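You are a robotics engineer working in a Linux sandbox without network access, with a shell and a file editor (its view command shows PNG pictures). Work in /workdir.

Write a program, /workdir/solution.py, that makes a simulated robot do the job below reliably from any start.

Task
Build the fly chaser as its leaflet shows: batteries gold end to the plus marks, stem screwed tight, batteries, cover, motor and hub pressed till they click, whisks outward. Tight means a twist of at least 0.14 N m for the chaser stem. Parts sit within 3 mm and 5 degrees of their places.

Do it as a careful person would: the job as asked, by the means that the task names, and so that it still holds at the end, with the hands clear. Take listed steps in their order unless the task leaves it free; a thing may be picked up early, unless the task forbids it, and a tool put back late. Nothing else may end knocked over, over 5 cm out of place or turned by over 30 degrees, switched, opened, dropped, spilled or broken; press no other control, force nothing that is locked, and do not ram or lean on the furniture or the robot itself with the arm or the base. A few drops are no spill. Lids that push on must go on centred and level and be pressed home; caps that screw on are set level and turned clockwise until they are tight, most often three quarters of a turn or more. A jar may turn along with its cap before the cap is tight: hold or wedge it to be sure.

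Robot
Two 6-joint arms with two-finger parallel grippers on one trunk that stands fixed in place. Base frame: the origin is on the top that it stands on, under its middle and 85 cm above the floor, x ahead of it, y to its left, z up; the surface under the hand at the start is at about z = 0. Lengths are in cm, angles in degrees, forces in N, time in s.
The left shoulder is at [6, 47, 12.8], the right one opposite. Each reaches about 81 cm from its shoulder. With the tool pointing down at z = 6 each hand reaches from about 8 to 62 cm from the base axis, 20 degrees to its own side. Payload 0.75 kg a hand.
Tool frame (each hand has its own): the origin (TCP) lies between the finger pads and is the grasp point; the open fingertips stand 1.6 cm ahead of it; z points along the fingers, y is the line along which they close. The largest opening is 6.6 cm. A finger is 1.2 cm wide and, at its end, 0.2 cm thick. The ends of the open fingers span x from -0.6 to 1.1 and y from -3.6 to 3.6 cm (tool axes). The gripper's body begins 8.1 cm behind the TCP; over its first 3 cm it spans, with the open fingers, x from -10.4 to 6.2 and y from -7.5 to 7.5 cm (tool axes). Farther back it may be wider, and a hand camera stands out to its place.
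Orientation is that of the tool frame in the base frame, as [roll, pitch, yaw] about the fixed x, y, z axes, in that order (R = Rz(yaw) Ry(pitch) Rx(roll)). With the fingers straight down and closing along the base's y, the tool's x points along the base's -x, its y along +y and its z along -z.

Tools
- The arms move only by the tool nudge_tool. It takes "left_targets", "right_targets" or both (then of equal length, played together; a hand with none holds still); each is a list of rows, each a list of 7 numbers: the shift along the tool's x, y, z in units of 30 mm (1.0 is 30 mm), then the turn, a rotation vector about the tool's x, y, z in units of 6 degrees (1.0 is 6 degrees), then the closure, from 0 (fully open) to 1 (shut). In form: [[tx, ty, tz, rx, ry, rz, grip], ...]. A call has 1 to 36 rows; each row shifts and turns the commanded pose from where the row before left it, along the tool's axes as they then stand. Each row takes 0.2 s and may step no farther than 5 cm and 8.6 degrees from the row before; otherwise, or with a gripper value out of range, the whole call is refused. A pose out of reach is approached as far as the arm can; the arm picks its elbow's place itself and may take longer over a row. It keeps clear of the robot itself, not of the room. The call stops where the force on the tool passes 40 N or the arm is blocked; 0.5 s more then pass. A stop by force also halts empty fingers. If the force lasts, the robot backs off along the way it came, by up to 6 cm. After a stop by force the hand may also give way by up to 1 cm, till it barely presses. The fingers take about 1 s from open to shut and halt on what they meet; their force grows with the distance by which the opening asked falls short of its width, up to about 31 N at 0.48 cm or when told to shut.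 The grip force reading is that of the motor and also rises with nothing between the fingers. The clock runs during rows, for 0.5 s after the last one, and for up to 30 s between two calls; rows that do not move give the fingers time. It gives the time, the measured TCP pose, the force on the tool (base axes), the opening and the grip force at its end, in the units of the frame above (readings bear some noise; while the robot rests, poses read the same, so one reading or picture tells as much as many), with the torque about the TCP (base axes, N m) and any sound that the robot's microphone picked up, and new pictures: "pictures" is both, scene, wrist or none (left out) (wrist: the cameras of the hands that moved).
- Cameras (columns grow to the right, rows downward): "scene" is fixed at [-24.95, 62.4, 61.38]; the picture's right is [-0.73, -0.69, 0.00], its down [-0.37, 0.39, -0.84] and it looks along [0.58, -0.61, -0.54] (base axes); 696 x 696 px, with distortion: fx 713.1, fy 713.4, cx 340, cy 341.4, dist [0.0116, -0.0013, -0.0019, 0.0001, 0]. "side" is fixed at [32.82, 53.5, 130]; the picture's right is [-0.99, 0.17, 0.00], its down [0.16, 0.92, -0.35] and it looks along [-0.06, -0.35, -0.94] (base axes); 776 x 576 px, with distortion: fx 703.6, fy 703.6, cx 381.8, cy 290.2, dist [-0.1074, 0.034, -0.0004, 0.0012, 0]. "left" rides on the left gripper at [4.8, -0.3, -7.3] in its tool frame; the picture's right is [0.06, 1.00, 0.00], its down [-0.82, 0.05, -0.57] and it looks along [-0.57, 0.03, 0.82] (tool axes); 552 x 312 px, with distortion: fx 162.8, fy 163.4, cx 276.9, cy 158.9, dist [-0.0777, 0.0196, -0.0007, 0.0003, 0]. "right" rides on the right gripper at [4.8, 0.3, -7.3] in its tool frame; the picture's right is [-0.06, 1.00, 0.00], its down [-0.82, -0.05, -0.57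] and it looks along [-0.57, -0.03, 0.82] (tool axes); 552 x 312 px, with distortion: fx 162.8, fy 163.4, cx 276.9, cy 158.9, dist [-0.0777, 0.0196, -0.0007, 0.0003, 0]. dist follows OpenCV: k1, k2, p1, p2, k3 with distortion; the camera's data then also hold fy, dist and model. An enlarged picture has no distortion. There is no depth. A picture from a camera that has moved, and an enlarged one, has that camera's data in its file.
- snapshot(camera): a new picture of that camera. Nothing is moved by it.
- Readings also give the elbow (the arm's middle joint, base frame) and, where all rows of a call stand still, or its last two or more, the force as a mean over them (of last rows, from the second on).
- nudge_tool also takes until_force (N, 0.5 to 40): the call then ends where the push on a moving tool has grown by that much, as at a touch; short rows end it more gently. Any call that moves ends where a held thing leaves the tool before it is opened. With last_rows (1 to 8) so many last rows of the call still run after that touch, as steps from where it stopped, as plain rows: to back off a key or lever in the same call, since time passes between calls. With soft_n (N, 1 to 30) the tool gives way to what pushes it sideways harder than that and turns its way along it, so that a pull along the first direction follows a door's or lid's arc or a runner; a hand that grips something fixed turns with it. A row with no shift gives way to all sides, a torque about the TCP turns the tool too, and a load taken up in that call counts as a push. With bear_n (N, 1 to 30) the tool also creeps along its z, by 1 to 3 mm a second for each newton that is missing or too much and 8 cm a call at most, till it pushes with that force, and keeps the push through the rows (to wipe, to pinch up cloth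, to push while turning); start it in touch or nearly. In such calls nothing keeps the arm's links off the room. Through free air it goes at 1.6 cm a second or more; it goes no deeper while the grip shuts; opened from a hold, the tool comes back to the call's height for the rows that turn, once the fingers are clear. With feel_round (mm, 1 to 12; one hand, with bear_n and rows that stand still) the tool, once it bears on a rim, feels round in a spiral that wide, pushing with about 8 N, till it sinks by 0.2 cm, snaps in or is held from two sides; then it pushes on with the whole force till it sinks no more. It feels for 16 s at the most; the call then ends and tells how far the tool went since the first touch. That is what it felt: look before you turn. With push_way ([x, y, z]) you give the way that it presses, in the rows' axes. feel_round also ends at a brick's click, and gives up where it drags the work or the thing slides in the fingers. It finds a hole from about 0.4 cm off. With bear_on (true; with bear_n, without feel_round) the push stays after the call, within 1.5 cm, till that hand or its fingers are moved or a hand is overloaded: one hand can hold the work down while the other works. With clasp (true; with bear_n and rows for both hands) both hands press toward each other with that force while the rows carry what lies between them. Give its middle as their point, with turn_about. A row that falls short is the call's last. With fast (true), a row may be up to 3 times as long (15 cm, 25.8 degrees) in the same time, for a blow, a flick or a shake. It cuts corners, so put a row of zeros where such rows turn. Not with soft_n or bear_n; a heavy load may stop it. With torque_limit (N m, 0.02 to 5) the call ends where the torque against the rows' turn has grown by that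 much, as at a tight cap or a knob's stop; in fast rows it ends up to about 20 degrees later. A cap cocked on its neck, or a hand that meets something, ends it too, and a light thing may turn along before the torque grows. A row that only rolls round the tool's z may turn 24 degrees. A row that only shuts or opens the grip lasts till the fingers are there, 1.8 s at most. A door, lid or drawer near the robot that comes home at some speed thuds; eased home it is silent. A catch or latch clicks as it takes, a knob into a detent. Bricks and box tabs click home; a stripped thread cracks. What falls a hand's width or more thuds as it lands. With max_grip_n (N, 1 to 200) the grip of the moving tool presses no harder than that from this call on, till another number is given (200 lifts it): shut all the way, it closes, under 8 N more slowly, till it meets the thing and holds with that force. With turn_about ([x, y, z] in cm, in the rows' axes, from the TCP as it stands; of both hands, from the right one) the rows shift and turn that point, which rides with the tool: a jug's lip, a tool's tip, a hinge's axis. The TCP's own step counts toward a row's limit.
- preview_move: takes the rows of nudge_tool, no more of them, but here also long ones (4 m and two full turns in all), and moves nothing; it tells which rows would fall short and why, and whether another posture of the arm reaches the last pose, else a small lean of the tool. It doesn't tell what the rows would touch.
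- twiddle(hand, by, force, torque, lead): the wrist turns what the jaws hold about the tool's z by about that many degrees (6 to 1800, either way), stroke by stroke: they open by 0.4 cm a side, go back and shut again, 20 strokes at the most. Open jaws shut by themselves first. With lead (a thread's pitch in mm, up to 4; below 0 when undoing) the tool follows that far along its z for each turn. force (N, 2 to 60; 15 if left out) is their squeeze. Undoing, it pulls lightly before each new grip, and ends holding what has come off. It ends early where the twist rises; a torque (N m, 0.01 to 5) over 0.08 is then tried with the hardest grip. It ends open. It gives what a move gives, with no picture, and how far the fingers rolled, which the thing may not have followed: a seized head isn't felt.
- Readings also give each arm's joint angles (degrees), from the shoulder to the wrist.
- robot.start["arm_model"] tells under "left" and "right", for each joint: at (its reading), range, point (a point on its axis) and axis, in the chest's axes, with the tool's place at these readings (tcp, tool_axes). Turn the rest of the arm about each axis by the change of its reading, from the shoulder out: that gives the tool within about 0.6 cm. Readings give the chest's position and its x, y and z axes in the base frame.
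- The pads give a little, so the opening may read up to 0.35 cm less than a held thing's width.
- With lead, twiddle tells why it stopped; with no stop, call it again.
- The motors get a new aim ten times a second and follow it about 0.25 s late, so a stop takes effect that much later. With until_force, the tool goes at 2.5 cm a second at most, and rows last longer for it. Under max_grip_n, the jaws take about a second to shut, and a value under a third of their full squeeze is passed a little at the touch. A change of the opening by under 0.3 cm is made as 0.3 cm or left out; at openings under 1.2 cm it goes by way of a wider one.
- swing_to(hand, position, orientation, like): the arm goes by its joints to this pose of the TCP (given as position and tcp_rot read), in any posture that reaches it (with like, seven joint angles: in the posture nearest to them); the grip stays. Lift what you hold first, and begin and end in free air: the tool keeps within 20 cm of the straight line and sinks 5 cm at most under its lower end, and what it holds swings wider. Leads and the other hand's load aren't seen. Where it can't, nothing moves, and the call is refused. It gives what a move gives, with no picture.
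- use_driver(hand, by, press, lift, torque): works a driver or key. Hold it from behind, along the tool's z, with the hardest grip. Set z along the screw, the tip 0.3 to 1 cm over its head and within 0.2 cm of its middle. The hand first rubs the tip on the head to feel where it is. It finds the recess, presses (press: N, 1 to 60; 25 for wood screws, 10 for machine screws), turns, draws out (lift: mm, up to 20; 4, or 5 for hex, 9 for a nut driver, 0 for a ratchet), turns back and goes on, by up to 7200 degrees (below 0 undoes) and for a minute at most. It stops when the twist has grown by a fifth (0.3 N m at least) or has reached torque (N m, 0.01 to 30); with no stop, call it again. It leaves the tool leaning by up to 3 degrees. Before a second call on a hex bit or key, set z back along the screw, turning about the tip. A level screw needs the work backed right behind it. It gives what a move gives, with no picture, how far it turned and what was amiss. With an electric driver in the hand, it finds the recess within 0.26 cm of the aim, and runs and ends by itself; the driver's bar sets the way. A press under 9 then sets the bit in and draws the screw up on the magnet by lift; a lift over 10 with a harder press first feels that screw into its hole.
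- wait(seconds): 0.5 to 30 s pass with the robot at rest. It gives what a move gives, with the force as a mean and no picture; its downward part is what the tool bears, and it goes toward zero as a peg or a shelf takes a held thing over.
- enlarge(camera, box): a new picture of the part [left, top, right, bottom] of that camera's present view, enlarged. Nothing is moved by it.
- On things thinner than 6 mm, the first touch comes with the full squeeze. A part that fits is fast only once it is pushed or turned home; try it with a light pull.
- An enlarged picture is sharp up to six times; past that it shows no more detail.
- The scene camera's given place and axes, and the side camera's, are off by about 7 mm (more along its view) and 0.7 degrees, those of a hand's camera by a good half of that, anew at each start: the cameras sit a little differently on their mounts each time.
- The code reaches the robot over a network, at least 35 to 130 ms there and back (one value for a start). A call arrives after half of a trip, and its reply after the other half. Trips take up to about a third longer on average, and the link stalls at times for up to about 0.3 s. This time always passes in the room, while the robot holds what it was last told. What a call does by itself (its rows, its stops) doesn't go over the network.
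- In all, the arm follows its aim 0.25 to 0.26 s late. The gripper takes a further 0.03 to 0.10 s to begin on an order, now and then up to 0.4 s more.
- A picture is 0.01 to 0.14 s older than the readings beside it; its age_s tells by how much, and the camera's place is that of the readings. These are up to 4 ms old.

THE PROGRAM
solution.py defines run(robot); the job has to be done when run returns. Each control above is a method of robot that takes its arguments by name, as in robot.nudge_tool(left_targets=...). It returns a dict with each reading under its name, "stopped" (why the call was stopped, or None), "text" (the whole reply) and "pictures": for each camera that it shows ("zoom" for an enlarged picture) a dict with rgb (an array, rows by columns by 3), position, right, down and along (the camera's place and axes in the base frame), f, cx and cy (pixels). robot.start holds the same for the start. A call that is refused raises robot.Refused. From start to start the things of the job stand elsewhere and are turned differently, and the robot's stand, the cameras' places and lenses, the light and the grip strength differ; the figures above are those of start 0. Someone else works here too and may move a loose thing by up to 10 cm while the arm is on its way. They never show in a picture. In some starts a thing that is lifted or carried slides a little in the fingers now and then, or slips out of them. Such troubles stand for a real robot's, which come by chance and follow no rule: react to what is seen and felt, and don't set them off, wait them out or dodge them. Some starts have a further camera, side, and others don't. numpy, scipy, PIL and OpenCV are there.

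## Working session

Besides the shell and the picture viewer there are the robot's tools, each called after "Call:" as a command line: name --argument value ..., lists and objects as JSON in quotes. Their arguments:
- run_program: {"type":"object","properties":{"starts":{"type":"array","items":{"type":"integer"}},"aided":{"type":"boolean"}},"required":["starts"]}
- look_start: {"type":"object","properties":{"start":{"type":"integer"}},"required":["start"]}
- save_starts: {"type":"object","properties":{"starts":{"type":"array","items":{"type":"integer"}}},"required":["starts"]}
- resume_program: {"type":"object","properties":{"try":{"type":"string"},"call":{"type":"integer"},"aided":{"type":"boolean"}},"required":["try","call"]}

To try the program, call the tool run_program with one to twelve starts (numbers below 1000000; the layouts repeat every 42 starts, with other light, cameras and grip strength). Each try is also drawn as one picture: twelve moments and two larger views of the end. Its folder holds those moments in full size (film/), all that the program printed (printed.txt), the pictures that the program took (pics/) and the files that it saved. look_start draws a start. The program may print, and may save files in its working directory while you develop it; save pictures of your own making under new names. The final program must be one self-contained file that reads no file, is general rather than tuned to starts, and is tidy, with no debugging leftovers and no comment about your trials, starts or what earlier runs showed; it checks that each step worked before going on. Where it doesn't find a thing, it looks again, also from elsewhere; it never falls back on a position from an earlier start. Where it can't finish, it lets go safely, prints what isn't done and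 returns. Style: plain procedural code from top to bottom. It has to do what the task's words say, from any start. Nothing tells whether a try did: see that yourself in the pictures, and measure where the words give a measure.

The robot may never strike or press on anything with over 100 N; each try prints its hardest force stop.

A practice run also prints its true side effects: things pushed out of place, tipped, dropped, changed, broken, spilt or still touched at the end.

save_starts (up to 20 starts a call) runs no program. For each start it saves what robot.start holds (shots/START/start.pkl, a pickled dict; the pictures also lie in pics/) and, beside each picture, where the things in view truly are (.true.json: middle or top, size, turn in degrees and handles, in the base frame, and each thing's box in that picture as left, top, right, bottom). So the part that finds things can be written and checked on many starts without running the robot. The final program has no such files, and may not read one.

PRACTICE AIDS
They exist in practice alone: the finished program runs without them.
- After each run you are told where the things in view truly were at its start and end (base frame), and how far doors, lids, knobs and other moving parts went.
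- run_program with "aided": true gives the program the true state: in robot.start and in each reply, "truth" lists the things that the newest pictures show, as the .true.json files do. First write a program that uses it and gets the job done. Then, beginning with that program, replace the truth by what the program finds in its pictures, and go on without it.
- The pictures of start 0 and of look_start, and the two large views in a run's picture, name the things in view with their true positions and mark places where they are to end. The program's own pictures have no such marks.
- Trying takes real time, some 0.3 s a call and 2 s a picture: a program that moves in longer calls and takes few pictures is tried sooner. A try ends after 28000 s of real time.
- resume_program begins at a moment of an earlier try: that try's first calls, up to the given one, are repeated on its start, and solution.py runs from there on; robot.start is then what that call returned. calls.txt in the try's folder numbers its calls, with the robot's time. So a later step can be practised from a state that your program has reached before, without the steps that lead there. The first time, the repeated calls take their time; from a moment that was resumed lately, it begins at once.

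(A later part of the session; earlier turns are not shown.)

```bash
cd /workdir; cut -c1-150 runs/048_start0/log.txt | grep -v ' push \| cmp \| by \| creep \| held \|twist\| shut \| hover ' | awk '$1>=103' | head -120
```

```text
109 battery  m0.77 d[-0.16 -0.09  0.19] yaw 0 tilt 14/11
109 misfit [-6.13 29.49 -2.35] 79.37
109 plan left handover 17.21 [ 0.   -0.97  1.  ] [-0.33  0.18 -0.93] 5.0 1.6 
121 carry left handover 12.57
121 meet 12.57 [-0.2  -0.58 -0.52] [0.   0.74 0.67]
126 TROUBLE the battery does not show in the fingers
138 chaser 0.68 [ 0.   -0.07  0.16 -0.27  0.15 -0.15]
139 carry left handover 14.09
139 meet 14.09 [-0.2   0.58  0.52] [ 0.   -0.74 -0.67]
143 TROUBLE the battery slipped out of the fingers
153 chaser 0.72 [-0.02 -0.   -0.09  0.01 -0.34  0.11]
162 battery  m0.74 d[-0.29  0.05  0.38] yaw 0 tilt 21/6
162 misfit [16.74 42.09 -3.81] 135.44
162 plan left handover 30.48 [0.   0.38 1.34] [ 0.63  0.33 -0.7 ] 5.0 1.6 
173 TROUBLE the fingers do not get at the battery
185 chaser 0.57 [0.01 0.02 0.1  0.18 0.28 0.29]
194 battery  m0.77 d[-0.29  0.05  0.38] yaw -0 tilt 20/6
194 misfit [16.94 41.99 -3.9 ] 134.72
194 plan left handover 42.18 [0.   0.38 1.34] [ 0.62  0.31 -0.72] 5.0 1.6 
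208 carry left handover 13.77
208 meet 13.77 [ 0.2  -0.68  0.39] [ 0.    0.87 -0.5 ]
222 TROUBLE the battery has slid in the fingers
234 chaser 0.75 [ 0.04  0.03 -0.12  0.33  0.38 -0.16]
235 carry left handover 13.3
235 meet 13.3 [ 0.2   0.32 -0.71] [ 0.   -0.41  0.91]
267 carry right direct 6.11
296 misfit [ 0.09  0.17 -0.27] 1.25
324 battery  m0.67 d[ -3.49 -29.95   2.52] yaw -79 tilt 169/11
324 misfit [-0.04  0.07  0.02] 1.53
360 battery  m0.64 d[ -3.47 -29.94   2.48] yaw -79 tilt 173/11
360 misfit [-0.04  0.03  0.02] 0.74
391 battery  m0.69 d[ -3.46 -29.94   2.44] yaw -79 tilt 2/11
391 misfit [-0.04  0.07  0.01] 0.28
410 nudge_tool {'heard': 'snap'}
428 battery  m0.62 d[ -3.43 -30.03   2.44] yaw -79 tilt 3/11
428 misfit [ 0.01 -0.01  0.02] 0.09
428 HOME battery [([30.0, -11.6, 1.5], 26.0, 82), ([19.6, -0.6, 3.9], -18.0, 169)]
474 found whisk[33. 30.  2.]0.71 whisk[40. 16.  2.]0.87 motor[ 46. -15.   2.]0.76 hub[ 29. -23.   2.]0.72 cover[ 22. -14.   3.]0.67 stem[ 38. -14.   8
481 battery  m0.72 d[  6.96 -40.93   0.12] yaw -35 tilt 1/11
481 misfit [ 13.19 -10.41  -2.6 ] 44.1
481 plan right direct 3.0 [-0.2   0.    1.08] [ 0.01 -0.02 -1.  ] 1.44 1.8 
495 carry right direct 2.24
525 misfit [-0.03  0.03  0.67] 0.88
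530 nudge_tool {'heard': 'snap'}
548 battery  m0.59 d[ -2.59 -26.95   2.61] yaw -79 tilt 3/11
548 misfit [-0.11  0.04  0.02] 1.64
548 HOME battery [([20.6, 2.5, 4.0], -18.0, 76), ([19.7, -0.6, 3.9], -18.0, 169)]
557 cover    m0.68 d[-0.61 -0.26  0.16] yaw 174 tilt 1/0
557 misfit [  5.34 -14.09  -1.87] 35.2
557 plan right direct 1.12 [-0.2   0.    4.13] [ 0.   -0.01 -1.  ] 1.32 1.8 
571 carry right direct 1.02
601 misfit [0.01 0.01 1.24] 0.67
616 nudge_tool {'heard': 'snap'}
629 cover    m0.68 d[-1.56 14.79  1.99] yaw -42 tilt 3/0
629 misfit [ 0.05 -0.01 -0.01] 0.59
629 HOME cover [([20.1, 0.9, 4.7], -18.0, 2)]
638 stem     m0.61 d[-0.09  0.02  0.11] yaw -89 tilt 0/0
638 misfit [13.44 -8.76 -2.9 ] 2.33
638 plan right direct 0.52 [ 0.2  -0.04 10.38] [-0.  0. -1.] 2.18 1.8 
652 carry right direct 0.59
687 misfit [-0.04  0.06  0.82] 0.83
703 stem     m0.60 d[-10.74  12.55   3.21] yaw -84 tilt 2/0
703 misfit [-0.01  0.01  0.61] 1.35
780 stem     m0.57 d[-10.69  12.16   2.72] yaw -93 tilt 2/0
780 misfit [-0.01  0.01  0.  ] 0.4
780 HOME stem [([27.2, -1.8, 10.1], 87.0, 2)]
787 motor    m0.80 d[-0.07  0.01  0.13] yaw 91 tilt 90/90
787 misfit [ 24.19  -7.89 -14.52] 88.72
787 plan right direct 12.2 [0.24 0.73 2.42] [ 0.29 -0.32 -0.9 ] 3.4 0.8 
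800 carry right direct 4.34
832 misfit [ 0.01 -0.02  0.95] 0.82
849 motor    m0.63 d[-19.56  13.32  17.65] yaw -176 tilt 3/90
849 misfit [-0.19 -0.01  0.75] 1.72
878 nudge_tool {'stopped': 'stopped in row 3 (right hand): the force on the tool passed its limit at 40 N (the reading'}
887 motor    m0.72 d[-19.68  13.24  17.12] yaw -173 tilt 7/90
887 misfit [-0.29  0.06  0.3 ] 5.49
920 nudge_tool {'stopped': 'stopped in row 3 (right hand): the force on the tool passed its limit at 40 N (the reading'}
928 motor    m0.67 d[-19.62  13.22  16.94] yaw 174 tilt 7/90
928 misfit [-0.01  0.07  0.1 ] 5.9
954 nudge_tool {'stopped': 'stopped in row 1 (right hand): the force on the tool passed its limit at 40 N (the reading'}
962 motor    m0.65 d[-19.61  13.2   16.87] yaw -174 tilt 8/90
962 misfit [0.   0.06 0.13] 5.91
974 nudge_tool {'heard': 'snap'}
986 nudge_tool {'stopped': 'stopped in row 1 (right hand): the force on the tool passed its limit at 53 N (the reading'}
994 motor    m0.67 d[-19.52  13.15  16.74] yaw -178 tilt 6/90
994 misfit [ 0.14 -0.04 -0.11] 4.34
994 HOME motor [([26.8, -2.0, 18.3], 88.0, 6)]
994 hub seats [11.01 10.98 10.14 10.01 10.33 11.35 11.47 12.94 19.45 34.03 34.71 13.39]
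1002 hub      m0.81 d[0.01 0.   0.08] yaw -180 tilt 5/0
1002 misfit [ 19.     9.16 -18.48] 7.68
1002 plan right direct 6.15 [ 0.2  -0.    1.78] [-0.03  0.07 -1.  ] 1.79 1.8 
1020 carry right direct 4.68
1051 misfit [-0.03 -0.01  0.72] 0.29
1065 hub      m0.82 d[-3.12 20.4  19.46] yaw 131 tilt 6/0
1065 misfit [-0.03 -0.03  0.16] 1.11
1090 nudge_tool {'heard': 'snap'}
1101 hub      m0.85 d[-3.02 20.5  19.27] yaw 131 tilt 5/0
1101 misfit [-0.04  0.    0.04] 0.28
1101 HOME hub [([26.6, -1.9, 20.7], 156.0, 5)]
1112 whisk    m0.87 d[-0.17 -0.01  0.24] yaw 0 tilt 2/1
1112 misfit [  7.29  16.3  -21.15] 139.55
1112 plan right direct 22.64 [-0.55  0.    1.95] [-0.06  0.63 -0.77] 1.4 1.8 lean
1133 carry right direct 3.85
1164 misfit [ 0.06 -0.02  0.67] 0.7
1180 TROUBLE the whisk is not where it was seen
1190 chaser 0.66 [ 0.28  0.02 -0.06  0.37  0.    1.34]
1200 whisk    m0.73 d[-0.11 -0.15  0.16] yaw 0 tilt 90/90
1200 misfit [ -3.17  28.42 -19.87] 166.58
1200 plan left handover 22.71 [3.51 1.01 1.  ] [ 0.13 -0.08 -0.99] 0.18 1.8 
1213 carry left handover 18.06
1213 meet 18.06 [-0.2   0.    1.78] [ 0.  0. -1.]
1247 carry right direct 5.76
1276 nudge_tool {'stopped': 'stopped in row 1 (right hand): the force on the tool passed its limit at 40 N (the reading'}
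1276 TROUBLE stopped in row 1 (right hand): the force on the tool passed its limit at 40 N (the readings are from after the stop)
1287 chaser 0.56 [ 1.4   0.01  0.12  0.29 -3.76 -0.95]
1289 carry right direct 6.25
1330 TROUBLE the whisk and the hub do not show as they should
1343 chaser 0.35 [ 2.23 -0.56 -0.02 -0.15 -2.82 -2.  ]
1345 carry right two handovers 35.83
1345 meet 35.83 [ 3.3  -0.88  1.  ] [0. 1. 0.]
```

```bash
cd /workdir; python3 -c "
import cv2,numpy as np
ims=[cv2.imread('runs/048_start24/'+f) for f in ('fit0269_007.jpg','fit0296_008.jpg','fit0344_012.jpg')]
cv2.imwrite('pics/a.jpg',np.vstack(ims))"
```

```text
(no output)
```

View /workdir/pics/a.jpg

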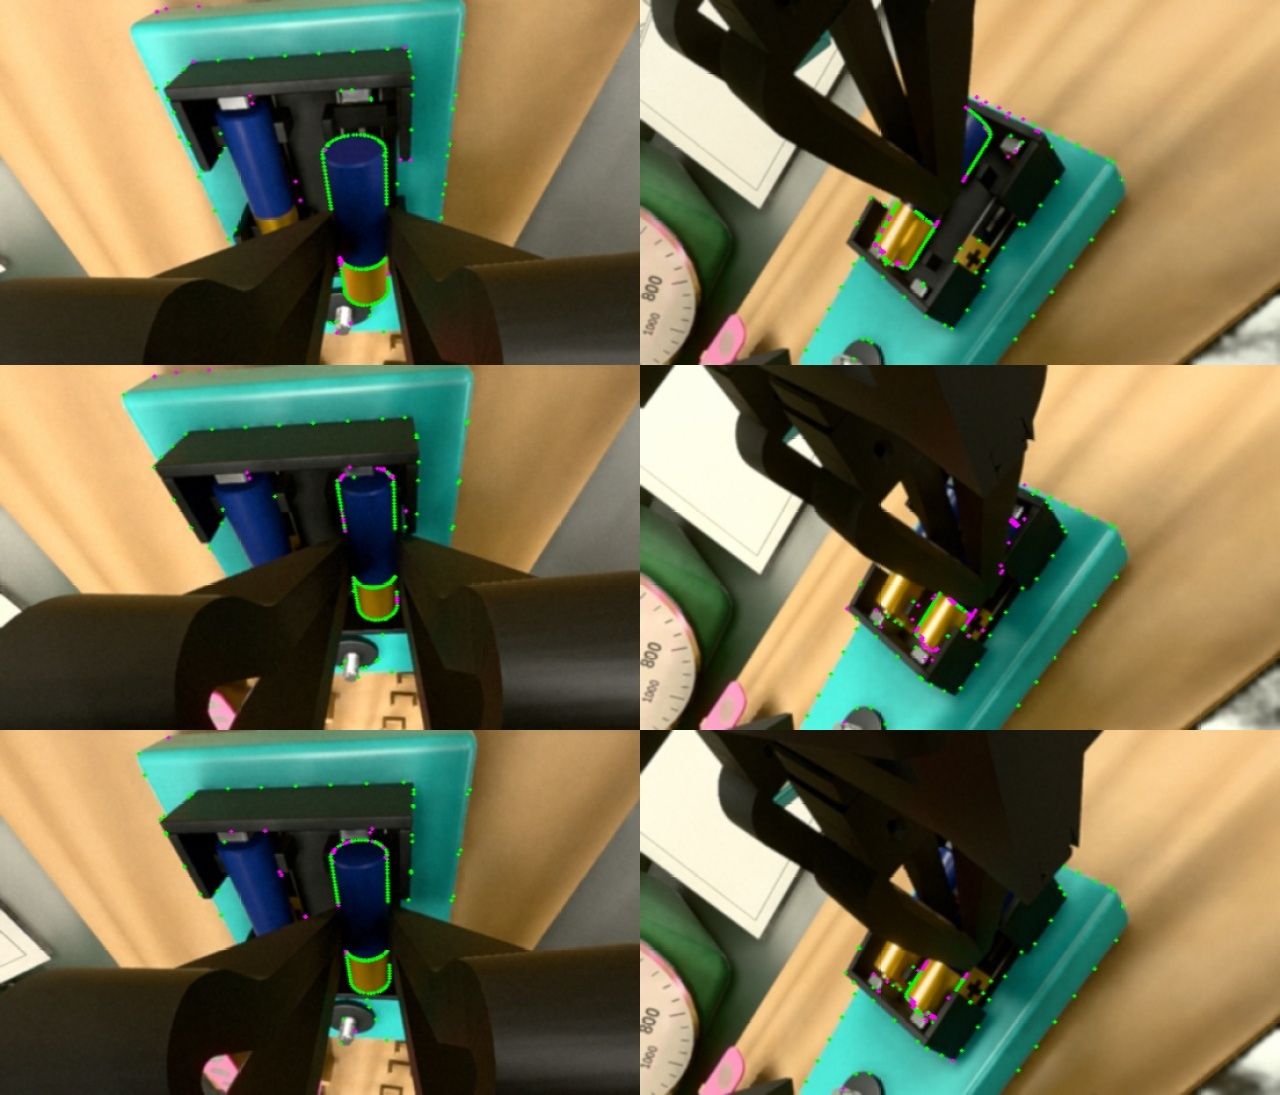

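```bash
cd /workdir; cut -c1-170 runs/048_start4/log.txt | grep -v ' push \| by \| creep \| shut \| hover ' | awk '$1>=280' | head -70
```

```text
286 cmp 0.49 0.71 held [-0.05 -0.01  0.07 -0.06 -0.67 -0.13] on [ 0.    0.02 -0.04  0.11  0.16  0.05]
286 misfit [ 0.05 -0.18  0.56] 1.32
294 nudge_tool {'heard': 'snap'}
307 battery  m0.49 d[ -3.59 -11.26   2.69] yaw -45 tilt 24/0
307 misfit [ 0.02 -0.    0.03] 1.02
307 HOME battery [([21.9, 10.7, 4.0], -156.0, 18), ([23.2, 7.7, 4.1], -157.0, 5)]
316 cover    m0.63 d[-0.32  0.13  0.01] yaw 0 tilt 0/0
316 misfit [ 2.63 33.89 -2.92] 43.84
316 plan right direct 2.71 [ 0.   -0.    4.26] [-0.19  0.07 -0.98] 1.32 1.8 
331 nudge_tool {'stopped': 'stopped in row 5 (right hand): the held thing left the tool; the commanded pose is now the'}
331 TROUBLE the cover slipped out of the fingers
340 chaser 0.62 [-0.15 -0.05  0.05  0.48  0.69 -0.26]
385 found whisk[41. 34.  1.]0.88 whisk[32. 27.  3.]0.65 motor[37.  6.  3.]0.77 hub[ 23. -20.   2.]0.64 stem[37. -9.  8.]0.61 cover[ 35. -23.   3.]0.59
394 cover    m0.66 d[ 0.41 -0.43  0.02] yaw -6 tilt 0/0
394 misfit [ 1.85 34.7  -2.59] 49.66
394 plan right direct 2.55 [-0.    0.    4.26] [ 0.19 -0.09 -0.98] 1.32 1.8 
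408 held 0.72 [ 0.2   0.02  0.26 -1.24  1.82  0.07]
408 carry right direct 2.18
415 held 0.71 [ 0.17 -0.05  0.39  2.33  1.36 -0.08]
418 cmp 0.72 0.87 held [ 0.    0.    0.   -0.07  0.03  0.03] on [ 0.32  0.14  0.07 -0.03  0.18  0.48]
424 cmp 0.71 0.5 held [-0.01  0.    0.    0.16 -0.14  0.01] on [-0.   -0.04  0.17 -3.36 -3.84  0.25]
429 cmp 0.72 0.6 held [ 0.    0.    0.03 -0.18  0.05  0.04] on [ 0.05  0.02 -0.06  0.12 -0.11  0.14]
448 cmp 0.73 0.53 held [ 0.02  0.01 -0.01 -0.27  0.31  0.04] on [-0.17 -0.07 -0.08  0.67  0.85 -0.24]
448 misfit [-0.16 -0.05  2.14] 1.42
452 held 0.71 [-0.   -0.01 -0.02  0.26  0.01 -0.12]
457 cmp 0.74 0.57 held [ 0.    0.01  0.01 -0.42 -0.01  0.12] on [-0.07 -0.05 -0.03  0.38  0.71 -0.45]
486 cmp 0.76 0.63 held [ 0.05 -0.04 -0.04  0.68  0.87 -0.14] on [-0.11 -0.04 -0.06  1.03  0.81  0.08]
486 misfit [-0.08  0.    1.77] 1.79
490 held 0.73 [ 0.   -0.    0.02  0.17  0.05 -0.07]
495 cmp 0.74 0.61 held [ 0.    0.01 -0.02 -0.13 -0.03  0.05] on [-0.02  0.02  0.    0.13  0.58 -0.01]
522 cmp 0.78 0.66 held [ 0.01 -0.03 -0.01  0.34  0.15 -0.07] on [ 0.04  0.02 -0.    0.12 -0.2   0.23]
522 misfit [ 0.01 -0.03  1.33] 0.43
533 nudge_tool {'heard': 'snap'}
546 cover    m0.73 d[-12.12  32.08   2.3 ] yaw 44 tilt 4/0
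546 misfit [ 0.02 -0.01  0.01] 0.71
546 HOME cover [([22.5, 9.2, 4.9], -156.0, 4)]
555 stem     m0.55 d[-0.46  0.13  0.07] yaw -84 tilt 0/0
555 misfit [-13.74  22.5   -3.8 ] 4.76
555 plan right direct 2.51 [ 0.06 -0.07 10.51] [ 0.15 -0.14 -0.98] 2.18 1.8 
568 held 0.65 [ 0.32  0.09 -0.15 -0.57  1.46  0.1 ]
568 carry right direct 1.55
573 held 0.55 [ 0.   -0.01 -0.02 -0.76 -0.14 -3.56]
576 cmp 0.42 0.88 held [-0.01  0.01 -0.03 -0.03  0.03  0.02] on [-0.2   0.01  0.04 -0.39  1.04 -0.02]
583 cmp 0.56 0.84 held [ 0.01 -0.01 -0.05  0.1   0.28  0.23] on [-0.01  0.06  0.03  1.34  0.01  0.09]
587 cmp 0.57 0.87 held [ 0.01 -0.    0.01  0.01 -0.01  0.02] on [ 0.03 -0.07 -0.02 -0.05 -0.   -0.07]
603 cmp 0.56 0.9 held [ 0.   -0.01  0.05  0.07 -0.01  0.19] on [-0.01  0.01 -0.04 -0.53  0.05  0.01]
603 misfit [ 0.03 -0.03  0.84] 1.01
616 stem     m0.64 d[-22.97  15.04   2.63] yaw -31 tilt 4/0
616 misfit [-0.07 -0.07  0.46] 0.78
632 twist -0.0 0.13 [14.24  6.14 13.76] [-1.9, 3.8, 1.0] -105.5
639 twist 0.03 0.12 [14.14  6.12 13.7 ] [-1.0, 0.3, 0.3] -105.5
646 twist 0.01 0.12 [14.06  6.14 13.63] [-2.2, -0.7, 0.1] -105.5
653 twist 0.02 0.12 [13.88  6.16 13.62] [-3.8, 5.1, 1.3] -105.5
660 twist 0.01 0.12 [13.55  6.16 13.64] [-4.4, 1.2, 1.5] -105.5
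667 twist 0.05 0.12 [13.3   6.   13.65] [-3.8, -0.7, 1.7] -105.5
674 twist 0.15 0.12 [12.88  5.96 13.62] [-0.5, -4.1, 2.1] -61.0
675 twist 0.28 0.12 [12.86  5.97 13.62] [-2.5, 5.6, -0.4] -62.5
686 stem     m0.48 d[-24.18  15.56   2.01] yaw -82 tilt 4/0
686 misfit [ 0.87 -1.14 -0.07] 1.26
686 plan left direct 0.65 [ 0.2  -0.   10.38] [ 0.07  0.01 -1.  ] 2.18 1.8 
701 held 0.42 [ 2.25 -0.25 -0.24  1.83 15.3   1.93]
701 carry left direct 1.22
706 held 0.43 [ 3.55  0.09 -1.45 -0.89 24.66 -0.54]
709 cmp 0.25 0.1 held [ 0.3  -0.19 -0.29  1.27 -2.67 -0.78] on [-0.    0.05 -0.18 -0.11  0.4   1.78]
709 TROUBLE the stem and the base do not show as they should
712 swing_to {'stopped': 'stopped (left hand): the held thing left the tool; the commanded pose is now the measured ', 'heard': 'thud, thud'}
712 TROUBLE the stem slipped out of the fingers
720 chaser 0.02 [  9.98   3.66   0.01  -0.14  -0.04 -45.45]
764 found whisk[41. 34.  1.]0.88 whisk[32. 27.  3.]0.65 motor[37.  6.  3.]0.77 hub[ 23. -20.   2.]0.64 stem[ 53. -35.   2.]0.63
773 stem     m0.52 d[ 14.93 -25.56  -4.39] yaw 97 tilt 85/0
```

```bash
cd /workdir; cut -c1-170 runs/048_start8/log.txt | grep -v ' push \| by \| creep \| shut \| hover ' | awk '$1>=560' | head -50
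```

```text
565 nudge_tool {'heard': 'snap'}
579 cover    m0.70 d[-11.35  19.35   1.97] yaw 127 tilt 4/0
579 misfit [ 0.01 -0.05 -0.04] 0.73
579 HOME cover [([13.5, 8.2, 4.6], -147.0, 4)]
588 stem     m0.53 d[ 0.13 -0.37  0.05] yaw -87 tilt 0/0
588 misfit [ -0.74 -24.66  -3.62] 3.98
588 plan left direct 3.49 [-0.27  0.3  10.41] [ 0.28 -0.29 -0.92] 2.18 1.8 
603 held 0.61 [-0.08 -0.19 -0.21  1.13 -0.88  0.18]
603 carry left direct 0.92
609 held 0.58 [ 0.    0.03  0.01 -0.59  0.02  0.86]
612 cmp 0.54 0.93 held [-0.01 -0.01 -0.01  0.07 -0.07 -0.06] on [-0.08 -0.05  0.08  0.34  0.39  0.11]
619 cmp 0.65 0.9 held [-0.    0.    0.    0.03 -0.   -0.14] on [ 0.08  0.01  0.05 -1.14 -1.14 -0.21]
623 cmp 0.63 0.87 held [ 0.01  0.02 -0.01 -0.16  0.02  0.1 ] on [-0.02  0.03 -0.02  0.1   0.21  0.07]
640 cmp 0.61 0.92 held [-0.11  0.01 -0.02 -0.05 -0.7  -0.08] on [-0.04 -0.03  0.   -0.57  0.29 -0.08]
640 misfit [0.07 0.07 0.61] 1.97
652 stem     m0.47 d[-12.88  21.22   3.45] yaw 159 tilt 4/0
652 misfit [-0.01 -0.05  0.54] 0.41
668 twist 0.05 0.1 [19.54 12.36 14.09] [-2.0, 1.7, 1.1] -105.5
675 twist 0.03 0.12 [19.66 12.38 14.02] [-1.4, 1.3, -1.1] -105.5
682 twist 0.02 0.12 [19.69 12.41 13.97] [0.3, -1.7, 0.1] -105.5
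689 twist -0.01 0.13 [19.66 12.41 13.93] [-0.8, 0.3, 0.3] -105.5
696 twist 0.01 0.13 [19.69 12.4  13.92] [-1.8, 2.4, -0.8] -105.5
703 twist 0.01 0.12 [19.56 12.42 13.9 ] [-2.0, 3.4, -0.5] -105.5
710 twist 0.3 0.12 [19.24 12.23 13.83] [-3.1, -2.4, -0.9] -105.5
720 stem     m0.58 d[-13.48  21.29   2.85] yaw 157 tilt 4/0
720 misfit [-0.45  0.3  -0.01] 0.88
720 plan left direct 0.77 [ 0.06 -0.19 10.38] [ 0.08 -0.   -1.  ] 2.18 1.8 
736 held 0.55 [ 3.32  0.   -0.5  -0.43 20.93 -1.84]
736 carry left direct 1.17
740 held 0.63 [ 3.01 -0.03 -1.59  1.01 20.83  1.36]
743 cmp 0.37 0.13 held [ 0.34 -0.07 -0.16  0.39 -0.82 -0.19] on [ 0.31 -0.52  0.24 -0.02 -0.18 -0.84]
743 TROUBLE the stem and the base do not show as they should
756 chaser 0.03 [  8.95  -5.19   0.39   0.07  -0.15 -27.37]
758 held 0.68 [ -2.7   -0.03   2.05   0.32 -18.86   0.39]
758 carry left direct 1.41
765 held 0.37 [ 3.    0.17 -0.97 -1.44 25.47 -2.5 ]
765 TROUBLE the stem does not show in the fingers
768 swing_to {'stopped': 'stopped (left hand): the held thing left the tool; the commanded pose is now the measured '}
768 TROUBLE the stem slipped out of the fingers
776 chaser 0.22 [  7.11   8.6    0.41   0.55   0.88 -54.82]
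816 found whisk[28. 27.  2.]0.84 whisk[34. 27.  3.]0.80 motor[35.  7.  3.]0.81 hub[ 23. -25.   2.]0.67 stem[ 52. -35.   2.]0.69
826 TROUBLE the stem is not where it was seen
838 chaser 0.28 [  6.76   8.45   0.56  -0.72   0.61 -53.58]
883 found whisk[28. 27.  2.]0.84 whisk[34. 27.  3.]0.80 motor[35.  7.  3.]0.81 hub[ 23. -25.   2.]0.67 stem[ 22. -45.   1.]0.54
891 TROUBLE the stem is not where it was seen
901 chaser 0.13 [  7.06   8.28   0.78   0.25   0.76 -52.6 ]
940 found whisk[28. 27.  2.]0.84 whisk[34. 27.  3.]0.80 motor[35.  7.  3.]0.81 hub[ 23. -25.   2.]0.67 stem[ 52. -43.   2.]0.62
950 stem     m0.54 d[ 21.9  -35.14  -7.08] yaw -91 tilt 90/0
950 misfit [  2.26 -60.29  -5.16] 89.85
950 TROUBLE no grasp brings the stem to its place
```

View /workdir/runs/048_start4/film.png

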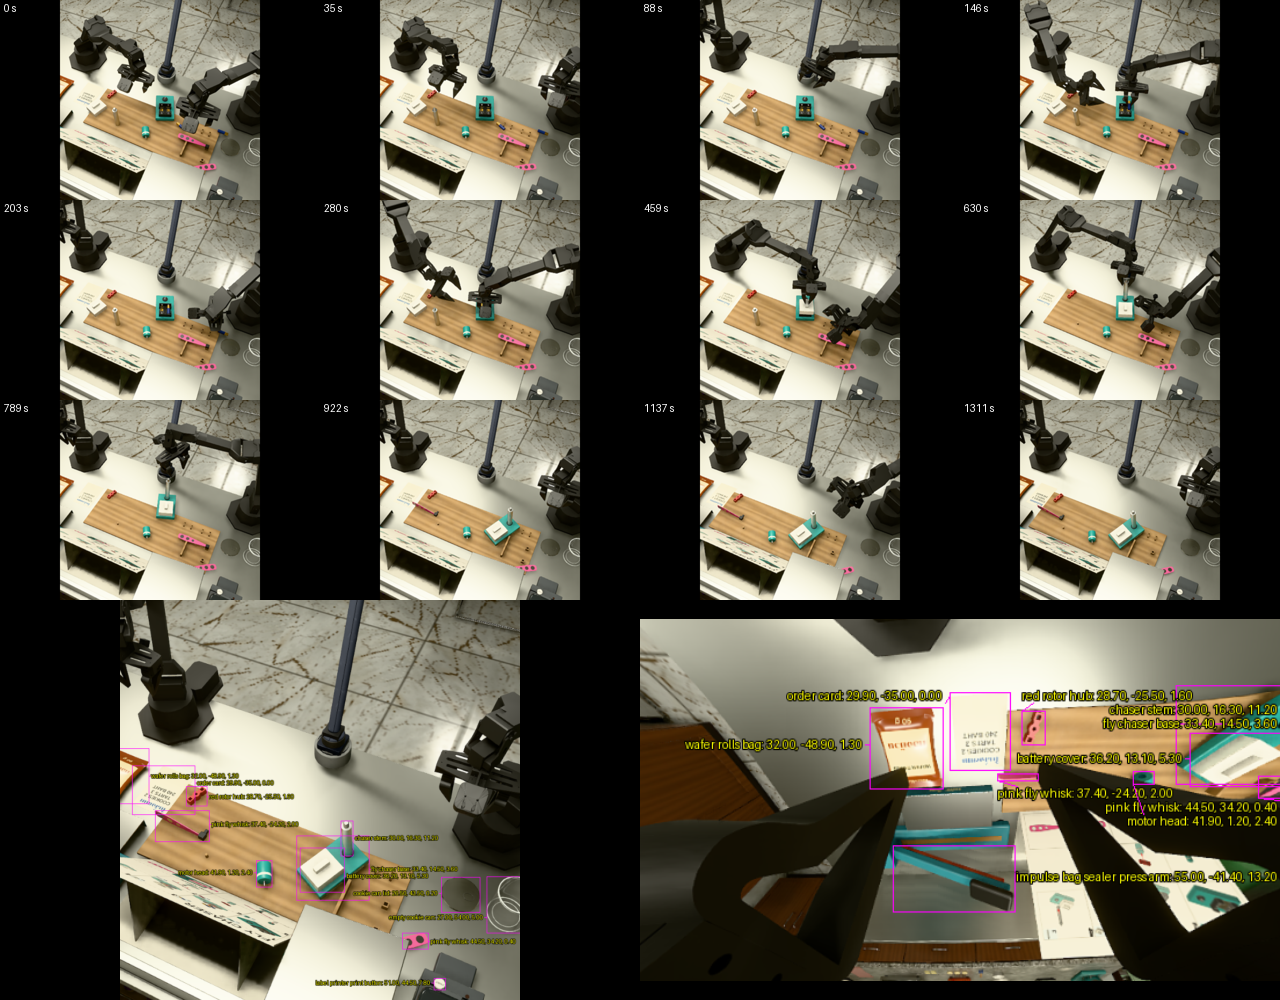

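```bash
cd /workdir; cut -c1-200 runs/048_start0/log.txt | awk '$1>=849 && $1<=994' | grep -v ' by \|misfit'; echo; cut -c1-200 runs/047_start31/log.txt | awk '$1>=603 && $1<=635' | grep -v ' by \|misfit'; echo;  cut -c1-200 runs/047_start13/log.txt | awk '$1>=707 && $1<=736' | grep -v ' by \|misfit'
```

```text
849 motor    m0.63 d[-19.56  13.32  17.65] yaw -176 tilt 3/90
854 hover 0.67 80 [-0.06 -0.03  0.21 -0.89  1.16 -1.42]
858 creep 196:-14,0/0 116:-18,-20/7 20:-12,-3/6 [-0.09 -0.02  0.24]
861 creep 40:0,0/0 33:-5,-2/0 22:-6,-10/2 [-0.07 -0.12  0.04]
868 creep 83:20,-14/0 79:23,-1/-2 74:13,-9/0 73:3,-18/2 71:4,-14/2 71:5,-12/0 72:7,-5/0 [ 0.09 -0.05 -0.72]
868 push [ 0.09 -0.05 -0.72 -0.08  0.96  0.49] [1.8 8.2 9.1]
869 push [ 0.19  0.16 -0.67  0.32  1.03  0.42] [-1.3 -0.6  8.6]
870 push [ 0.3   0.11 -0.58  0.3   0.93  0.29] [ 1.   5.  14.3]
871 push [ 0.34  0.1  -0.56  0.31  0.91  0.24] [ 0.9  6.7 18.2]
872 push [ 0.41  0.16 -0.54  0.49  0.84  0.31] [-4.2 -4.8 14.3]
873 push [ 0.42  0.13 -0.52  0.43  0.77  0.31] [-0.1  6.6 25.6]
874 push [ 0.47  0.16 -0.48  0.39  0.79  0.32] [-5.  -6.9 20.2]
875 push [ 0.49  0.13 -0.46  0.38  0.78  0.29] [-1.2  6.9 32.4]
876 push [ 0.51  0.14 -0.45  0.44  0.77  0.18] [-4.5 -2.4 30.1]
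877 push [ 0.51  0.13 -0.44  0.43  0.77  0.17] [-1.2  3.  38.6]
878 nudge_tool {'stopped': 'stopped in row 3 (right hand): the force on the tool passed its limit at 40 N (the reading'}
887 motor    m0.72 d[-19.68  13.24  17.12] yaw -173 tilt 7/90
893 hover 0.61 88 [ 0.07 -0.18  0.33 -1.9  -0.8  -1.04]
899 creep 194:-24,6/0 107:-16,-15/5 18:5,-21/5 -12:14,-23/5 -28:10,5/2 [-0.03  0.    0.3 ]
903 creep 40:0,0/0 26:-8,-11/2 25:-10,-13/5 19:-2,-11/3 [ 0.02 -0.08 -0.2 ]
909 creep 71:64,-4/0 71:55,-8/2 71:54,-9/3 74:42,-10/3 75:39,-8/0 77:26,-2/2 [ 0.16  0.04 -0.81]
909 push [ 0.16  0.04 -0.81 -0.4   2.5  -0.18] [1. 8. 9.]
910 push [ 0.15  0.04 -0.8  -0.35  2.58 -0.2 ] [-0.1  5.6 11.2]
911 push [ 0.15  0.08 -0.75 -0.25  2.56 -0.11] [-1.6  0.3 10.5]
912 push [ 0.33  0.05 -0.66 -0.14  2.52 -0.32] [-1.9  4.2 16.3]
913 push [ 0.38  0.03 -0.62 -0.27  2.54 -0.46] [ 0.4  8.4 22.8]
914 push [ 0.42  0.05 -0.6  -0.06  2.5  -0.44] [-3.   0.6 20.6]
915 push [ 0.45  0.   -0.57 -0.16  2.52 -0.53] [-0.7  8.7 28.5]
916 push [ 0.49  0.01 -0.53 -0.12  2.39 -0.53] [-2.5 -0.3 25.8]
917 push [ 0.49 -0.02 -0.52 -0.21  2.4  -0.47] [ 0.  11.3 36.3]
918 push [ 0.5  -0.03 -0.51 -0.27  2.4  -0.41] [-1.   7.7 37.8]
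919 push [ 0.52 -0.06 -0.53 -0.36  2.42 -0.46] [-3.4 -1.3 34.2]
920 nudge_tool {'stopped': 'stopped in row 3 (right hand): the force on the tool passed its limit at 40 N (the reading'}
928 motor    m0.67 d[-19.62  13.22  16.94] yaw 174 tilt 7/90
933 hover 0.78 108 [-0.12 -0.02  0.17  0.1  -0.83 -0.3 ]
942 creep 183:-8,-11/0 75:-7,-5/0 37:-15,7/0 20:-10,1/1 -29:-14,5/0 -34:-11,9/0 -33:-7,18/-3 -33:3,28/-5 [0.05 0.18 0.32]
945 creep 40:0,0/0 42:2,-2/1 43:-2,-18/6 [-0.02 -0.27 -0.41]
952 creep 56:58,-18/0 56:58,-16/-1 54:44,-13/0 55:29,-16/0 59:26,-4/-3 60:13,2/-1 65:-5,9/-2 [-0.05  0.1  -0.65]
952 push [-0.05  0.1  -0.65 -0.29  2.49 -0.42] [0.5 1.3 1.8]
953 push [-0.06 -0.   -0.47 -0.86  2.57 -0.67] [-1.8  1.  17. ]
954 nudge_tool {'stopped': 'stopped in row 1 (right hand): the force on the tool passed its limit at 40 N (the reading'}
962 motor    m0.65 d[-19.61  13.2   16.87] yaw -174 tilt 8/90
968 hover 0.7 105 [ 0.   -0.05  0.18 -1.09  1.02 -0.95]
973 creep 179:6,8/0 73:3,-3/1 23:6,0/3 14:4,-5/1 [ 0.02 -0.06  0.3 ]
974 nudge_tool {'heard': 'snap'}
976 creep 40:0,0/0 37:-11,-6/4 38:-5,0/4 [-0.04  0.   -0.38]
983 creep 58:23,15/0 58:22,14/0 51:4,5/3 52:3,5/3 52:2,6/4 52:1,6/3 52:1,6/4 [ 0.01  0.04 -0.52]
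983 push [ 0.01  0.04 -0.52 -1.64  1.11  0.09] [ 0.4  2.3 11.4]
984 push [ 0.    0.06 -0.5  -1.89  1.23  0.07] [ 2.   6.7 29.2]
985 push [ 0.01  0.09 -0.49 -1.81  1.18  0.18] [ -5.7 -11.2  33.9]
986 nudge_tool {'stopped': 'stopped in row 1 (right hand): the force on the tool passed its limit at 53 N (the reading'}
994 motor    m0.67 d[-19.52  13.15  16.74] yaw -178 tilt 6/90
994 HOME motor [([26.8, -2.0, 18.3], 88.0, 6)]
994 hub seats [11.01 10.98 10.14 10.01 10.33 11.35 11.47 12.94 19.45 34.03 34.71 13.39]

603 motor    m0.72 d[-11.98  30.57  16.42] yaw -164 tilt 1/90
608 hover 0.66 104 [ 0.04 -0.07  0.19  0.45  1.43 -0.05]
612 creep 184:16,5/0 59:-1,4/0 38:-3,3/0 [-0.01 -0.01 -0.  ]
616 creep 40:0,0/0 28:-5,6/0 13:-5,9/3 11:-6,11/4 [-0.05  0.07 -0.11]
621 creep 55:-36,26/0 55:-27,20/8 56:-20,12/5 56:-7,1/7 56:-6,1/7 [-0.04  0.02 -0.56]
621 push [-0.04  0.02 -0.56 -0.   -0.37  0.02] [ 5.1 -7.3 11.5]
622 push [ 0.06 -0.04 -0.56  0.07 -0.55  0.02] [ 5.2 -7.1 16.1]
623 push [ 0.12 -0.06 -0.54  0.05 -0.69  0.02] [ 4.1 -6.8 18.5]
624 push [ 0.16 -0.11 -0.5  -0.04 -0.74  0.03] [-3.5  1.3 15.3]
625 push [ 0.12 -0.08 -0.46  0.03 -0.69  0.01] [ 1.3 -4.4 21.2]
626 nudge_tool {'heard': 'snap'}
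626 push [ 0.05 -0.07 -0.14 -0.42 -0.77  0.01] [ 3.3 -5.1 21.3]
635 motor    m0.71 d[-12.16  30.64  15.83] yaw 9 tilt 3/90
635 HOME motor [([29.7, 10.0, 18.3], -121.0, 3)]
635 hub seats [ 1.13  0.98  1.78  2.52  3.19  9.67 10.57  3.85  3.53  3.07  2.47  1.76]

707 motor    m0.66 d[-12.25  31.59  17.03] yaw -83 tilt 2/99
712 hover 0.43 91 [-0.09 -0.04  0.18  0.8   1.35  2.53]
715 creep 183:9,-2/0 49:6,-7/0 [-0.05 -0.05 -0.02]
718 creep 40:0,0/0 17:5,7/-1 13:-2,10/0 [ 0.01  0.17 -0.03]
725 creep 77:15,29/0 74:10,16/-3 70:8,9/2 67:2,-4/5 67:2,-5/1 66:2,-5/2 65:3,4/4 [ 0.03  0.04 -0.65]
725 push [ 0.03  0.04 -0.65  0.2   0.84  0.03] [ 3.6 -4.  14.4]
726 push [ 0.07 -0.05 -0.6   0.28  0.92 -0.05] [ 4.2 -4.7 18.2]
727 nudge_tool {'heard': 'snap'}
727 push [-0.01 -0.17 -0.25 -0.21  0.77 -0.04] [ 0.8  0.2 16.4]
736 motor    m0.64 d[-12.17  31.73  16.51] yaw 121 tilt 2/99
736 HOME motor [([34.6, 9.2, 18.3], -2.0, 3)]
736 hub seats [ 4.84 12.03 22.4  20.39  9.04  4.07  3.51  3.47  3.45  3.53  4.    4.43]
```

```bash
cd /workdir; cut -c1-170 runs/048_start7/log.txt | grep -v ' push \| by \| creep \| shut \| cmp \|twist' | awk '$1>=500' | head -75
```

```text
553 stem     m0.62 d[-21.63   7.01   2.29] yaw 115 tilt 3/0
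553 misfit [-0.04 -0.05  0.  ] 0.26
553 HOME stem [([15.9, -12.2, 9.7], -71.0, 3)]
560 motor    m0.88 d[0.42 0.36 0.28] yaw 90 tilt 90/90
560 misfit [-24.05   3.57 -13.67] 90.44
560 plan right direct 7.21 [0.08 0.76 2.42] [-0.15  0.37 -0.92] 3.4 1.8 
566 hover 0.82 116 [ 0.04 -0.19  0.08 -0.34 -1.62 -0.31]
574 held 0.64 [ 0.01  0.08 -0.11  0.36  1.12 -1.94]
574 carry right direct 3.22
578 held 0.8 [ 0.   -0.01 -0.01  0.97 -0.07 -0.35]
609 misfit [ 0.01 -0.02  0.98] 0.93
626 motor    m0.60 d[-24.47  11.66  15.84] yaw 2 tilt 3/90
626 misfit [0.36 0.01 0.49] 0.63
626 plan right direct 0.71 [-0.1   0.17  2.98] [ 0.05  0.02 -1.  ] 3.4 1.8 
631 hover 0.73 110 [-0.02 -0.08  0.14  0.15 -1.42  1.76]
639 held 0.83 [ 0.01  0.   -0.15  0.1   0.37  0.45]
639 carry right direct 0.64
642 held 0.83 [-0.    0.   -0.   -0.   -0.08 -0.31]
668 misfit [-0.02 -0.04  0.92] 0.23
685 motor    m0.69 d[-24.87  11.48  15.76] yaw -9 tilt 5/90
685 misfit [0.16 0.1  0.66] 1.42
690 hover 0.74 107 [ 0.05 -0.06  0.24  0.03  0.61  0.81]
716 nudge_tool {'heard': 'snap'}
725 motor    m0.68 d[-24.73  11.4   15.22] yaw -3 tilt 6/90
725 misfit [-0.04 -0.01 -0.01] 1.62
725 HOME motor [([14.6, -12.5, 17.6], -8.0, 5)]
725 hub seats [15.63 14.48 14.37 14.86 24.92 39.49 46.28 36.78 31.56 31.76 32.54 24.73]
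734 hub      m0.79 d[0.41 0.32 0.13] yaw -179 tilt 0/0
734 misfit [ 12.72  26.36 -19.93] 5.64
734 plan right direct 3.08 [ 0.2  -0.    2.08] [ 0.  0. -1.] 1.79 1.8 
739 hover 0.85 94 [-0.01 -0.06  0.26 -0.01  0.05 -0.09]
746 held 0.87 [-0.01  0.02 -0.09 -0.85  0.38 -0.16]
746 carry right direct 2.13
750 held 0.88 [-0.    0.    0.   -0.01 -0.08 -0.04]
772 misfit [-0.05  0.05  0.65] 0.39
787 hub      m0.81 d[-21.1   21.78  18.67] yaw 158 tilt 6/0
787 misfit [ 0.08 -0.02  0.15] 1.14
793 hover 0.83 81 [-0.02 -0.05  0.07  0.63  0.06 -0.28]
814 nudge_tool {'heard': 'snap'}
823 hub      m0.76 d[-20.99  21.86  18.54] yaw 158 tilt 5/0
823 misfit [ 0.04 -0.01  0.04] 0.62
823 HOME hub [([14.4, -12.5, 20.1], -113.0, 5)]
831 whisk    m0.67 d[0.12 0.26 0.09] yaw 0 tilt 3/3
831 misfit [ 32.8   11.06 -20.67] 96.39
831 plan left direct 13.72 [0.55 0.   1.95] [-0.55  0.25 -0.8 ] 1.4 1.8 
836 hover 0.89 124 [ 0.12 -0.07 -0.01 -0.02  0.31 -0.23]
847 held 0.68 [  0.35   0.08  -0.52  -5.25 -10.86  -1.3 ]
847 carry left relay 23.65
847 lay [33.62 -4.49  2.23] [-0.05  0.07  1.  ]
853 held 0.0 [-0.12 -0.08  0.2   2.22 10.53 -2.42]
853 TROUBLE the whisk does not show in the fingers
864 chaser 0.75 [ 0.33  0.21  0.17 -0.79 -0.99  4.13]
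866 held 0.0 [-0.12 -0.02  0.23  0.47 10.97 -1.3 ]
866 TROUBLE the whisk does not show in the fingers
875 chaser 0.71 [ 0.05  0.02 -0.   -0.1  -0.08 -0.1 ]
877 held 0.0 [-0.37  0.03  0.63  2.28  9.03 -2.  ]
877 TROUBLE the whisk does not show in the fingers
887 chaser 0.66 [-0.05 -0.02 -0.08 -0.08 -0.06 -0.19]
887 lay [26.02  9.27  2.23] [0.04 0.08 1.  ]
893 held 0.0 [ -0.65   0.06   0.13   0.35 -11.74  -1.57]
893 TROUBLE the whisk does not show in the fingers
904 chaser 0.7 [0.04 0.04 0.12 0.22 0.1  0.64]
906 held 0.0 [-0.13 -0.03  0.23  1.04 10.59 -1.42]
906 TROUBLE the whisk does not show in the fingers
915 chaser 0.68 [ 0.01 -0.03 -0.07 -0.15 -0.15 -0.64]
917 held 0.0 [-0.1   0.01  0.23  0.99 11.79 -2.46]
917 TROUBLE the whisk does not show in the fingers
927 chaser 0.69 [-0.06 -0.07 -0.06  0.07  0.15 -0.18]
927 lay [40.51 -5.89  2.23] [-0.07  0.06  1.  ]
934 held 0.0 [-0.12 -0.05  0.19  0.59 10.36 -2.01]
934 TROUBLE the whisk does not show in the fingers
945 chaser 0.72 [0.04 0.06 0.15 0.16 0.02 0.4 ]
947 held 0.0 [-0.12 -0.02  0.22  0.33 10.87 -1.17]
947 TROUBLE the whisk does not show in the fingers
956 chaser 0.67 [-0.07  0.06 -0.04 -0.25  0.22 -0.05]
```

```bash
cd /workdir; cut -c1-260 runs/048_start0/log.txt | awk '($1>=1112 && $1<=1190) || ($1>=1247 && $1<=1290)' | grep -v ' by '; cut -c1-200 runs/048_start0/log.txt | awk '($1>=296 && $1<=412)' | grep  'push\|heard' | cut -c1-80 | head -40
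```

```text
1112 whisk    m0.87 d[-0.17 -0.01  0.24] yaw 0 tilt 2/1
1112 misfit [  7.29  16.3  -21.15] 139.55
1112 plan right direct 22.64 [-0.55  0.    1.95] [-0.06  0.63 -0.77] 1.4 1.8 lean
1120 hover 0.73 93 [ 0.06  0.02 -0.1   0.42  0.05  0.17]
1128 creep 183:-3,13/0 94:-20,-36/-6 47:-13,-22/-5 -30:4,12/-1 -38:3,19/-9 -49:11,29/-13 -48:25,37/-10 [0.4  0.1  0.64]
1129 shut 1.3 31.5
1133 held 0.87 [ 0.14 -0.01 -0.31  1.16  0.75  0.41]
1133 carry right direct 3.85
1138 held 0.84 [ 0.03  0.01  0.04 -1.29  4.46 -0.45]
1141 cmp 0.79 0.82 held [-0.03 -0.01  0.04 -0.09  0.01  0.24] on [-0.1   0.01 -0.02 -0.77  0.46 -0.24]
1148 cmp 0.82 0.87 held [ 0.07  0.01 -0.12  0.57  0.2  -0.26] on [ 0.03  0.01 -0.05 -0.17 -0.16 -0.03]
1152 cmp 0.82 0.88 held [ 0.01 -0.    0.    0.25 -0.   -0.06] on [ 0.   -0.01  0.01 -0.03  0.04  0.04]
1156 creep 65:-2,-4/0 68:0,-3/0 38:0,-3/2 21:2,-5/1 [ 0.03 -0.02  0.09]
1161 creep 71:4,-3/0 47:8,2/0 40:5,0/1 39:5,-1/1 11:2,2/0 [ 0.02 -0.02  0.01]
1164 cmp 0.8 0.83 held [-0.03 -0.01  0.05 -0.22 -0.15  0.14] on [-0.02  0.02 -0.   -0.   -0.04  0.03]
1164 misfit [ 0.06 -0.02  0.67] 0.7
1168 creep 67:-5,3/0 53:-9,5/4 50:-15,3/5 39:-36,8/8 [-0.33  0.15 -0.41]
1180 TROUBLE the whisk is not where it was seen
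1190 chaser 0.66 [ 0.28  0.02 -0.06  0.37  0.    1.34]
1247 held 0.89 [-0.03 -0.02 -0.07  0.07 -0.03  0.21]
1247 carry right direct 5.76
1253 held 0.69 [ 0.03  0.03  0.3  -1.91 -2.06  0.69]
1256 cmp 0.83 0.91 held [-0.29 -0.    0.31  0.15 -1.63 -0.6 ] on [-0.06  0.02  0.   -0.12  0.19 -0.26]
1263 cmp 0.78 0.71 held [ 0.   -0.02 -0.16  1.58 -3.26 -0.09] on [-0.06  0.03 -0.16  0.25  2.65  0.24]
1270 cmp 0.75 0.72 held [-0.01 -0.01  0.02  0.18  0.06  0.14] on [ 0.09 -0.06 -0.06  0.51  1.21  0.36]
1276 nudge_tool {'stopped': 'stopped in row 1 (right hand): the force on the tool passed its limit at 40 N (the reading'}
1276 TROUBLE stopped in row 1 (right hand): the force on the tool passed its limit at 40 N (the readings are from after the stop)
1287 chaser 0.56 [ 1.4   0.01  0.12  0.29 -3.76 -0.95]
1289 held 0.96 [ 0.24  0.01 -0.44  0.51 -5.11 -0.17]
1289 carry right direct 6.25
303 push [-0.03 -0.03 -0.09 -1.25  1.41 -0.22] [ 1.1  3.8 11.4]
304 push [-0.03 -0.03 -0.09 -1.33  1.43 -0.23] [ 0.3 -1.3 12.2]
305 push [-0.03 -0.02 -0.08 -1.47  1.53 -0.33] [-1.1 -2.  13.8]
306 push [-0.01 -0.02 -0.06 -1.47  1.44 -0.28] [ 1.1  6.4 18.7]
307 push [ 0.   -0.02 -0.04 -1.56  1.45  0.  ] [ 0.7  3.8 20.4]
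308 push [-0.    0.    0.   -1.49  1.47 -0.02] [ 0.2  0.  22.8]
309 push [-0.   -0.01  0.   -1.48  1.55 -0.09] [ 1.5  4.3 30.2]
310 push [-0.   -0.01  0.01 -1.49  1.55  0.01] [-0.9 -4.4 29.7]
351 push [-0.2   0.05  1.24 -0.36 -0.36  0.3 ] [ 0.4  1.8 12.7]
382 push [-0.07  0.01  1.   -0.33 -0.    0.01] [-1.7 -4.6  6. ]
410 nudge_tool {'heard': 'snap'}
```

```bash
cd /workdir; ls runs/048_start0/fit1[12]*; python3 -c "
import cv2,numpy as np,glob
f=sorted(glob.glob('runs/048_start0/fit1[12]*'))
ims=[cv2.imread(x) for x in f]
ims=[i for i in ims if i.shape[1]>1000]
cv2.imwrite('pics/a.jpg',np.vstack([ims[1],ims[2],ims[4]]))"
```

```text
runs/048_start0/fit1141_025.jpg
runs/048_start0/fit1148_026.jpg
runs/048_start0/fit1152_027.jpg
runs/048_start0/fit1164_028.jpg
runs/048_start0/fit1256_029.jpg
runs/048_start0/fit1263_030.jpg
runs/048_start0/fit1270_031.jpg
runs/048_start0/fit1299_032.jpg
```

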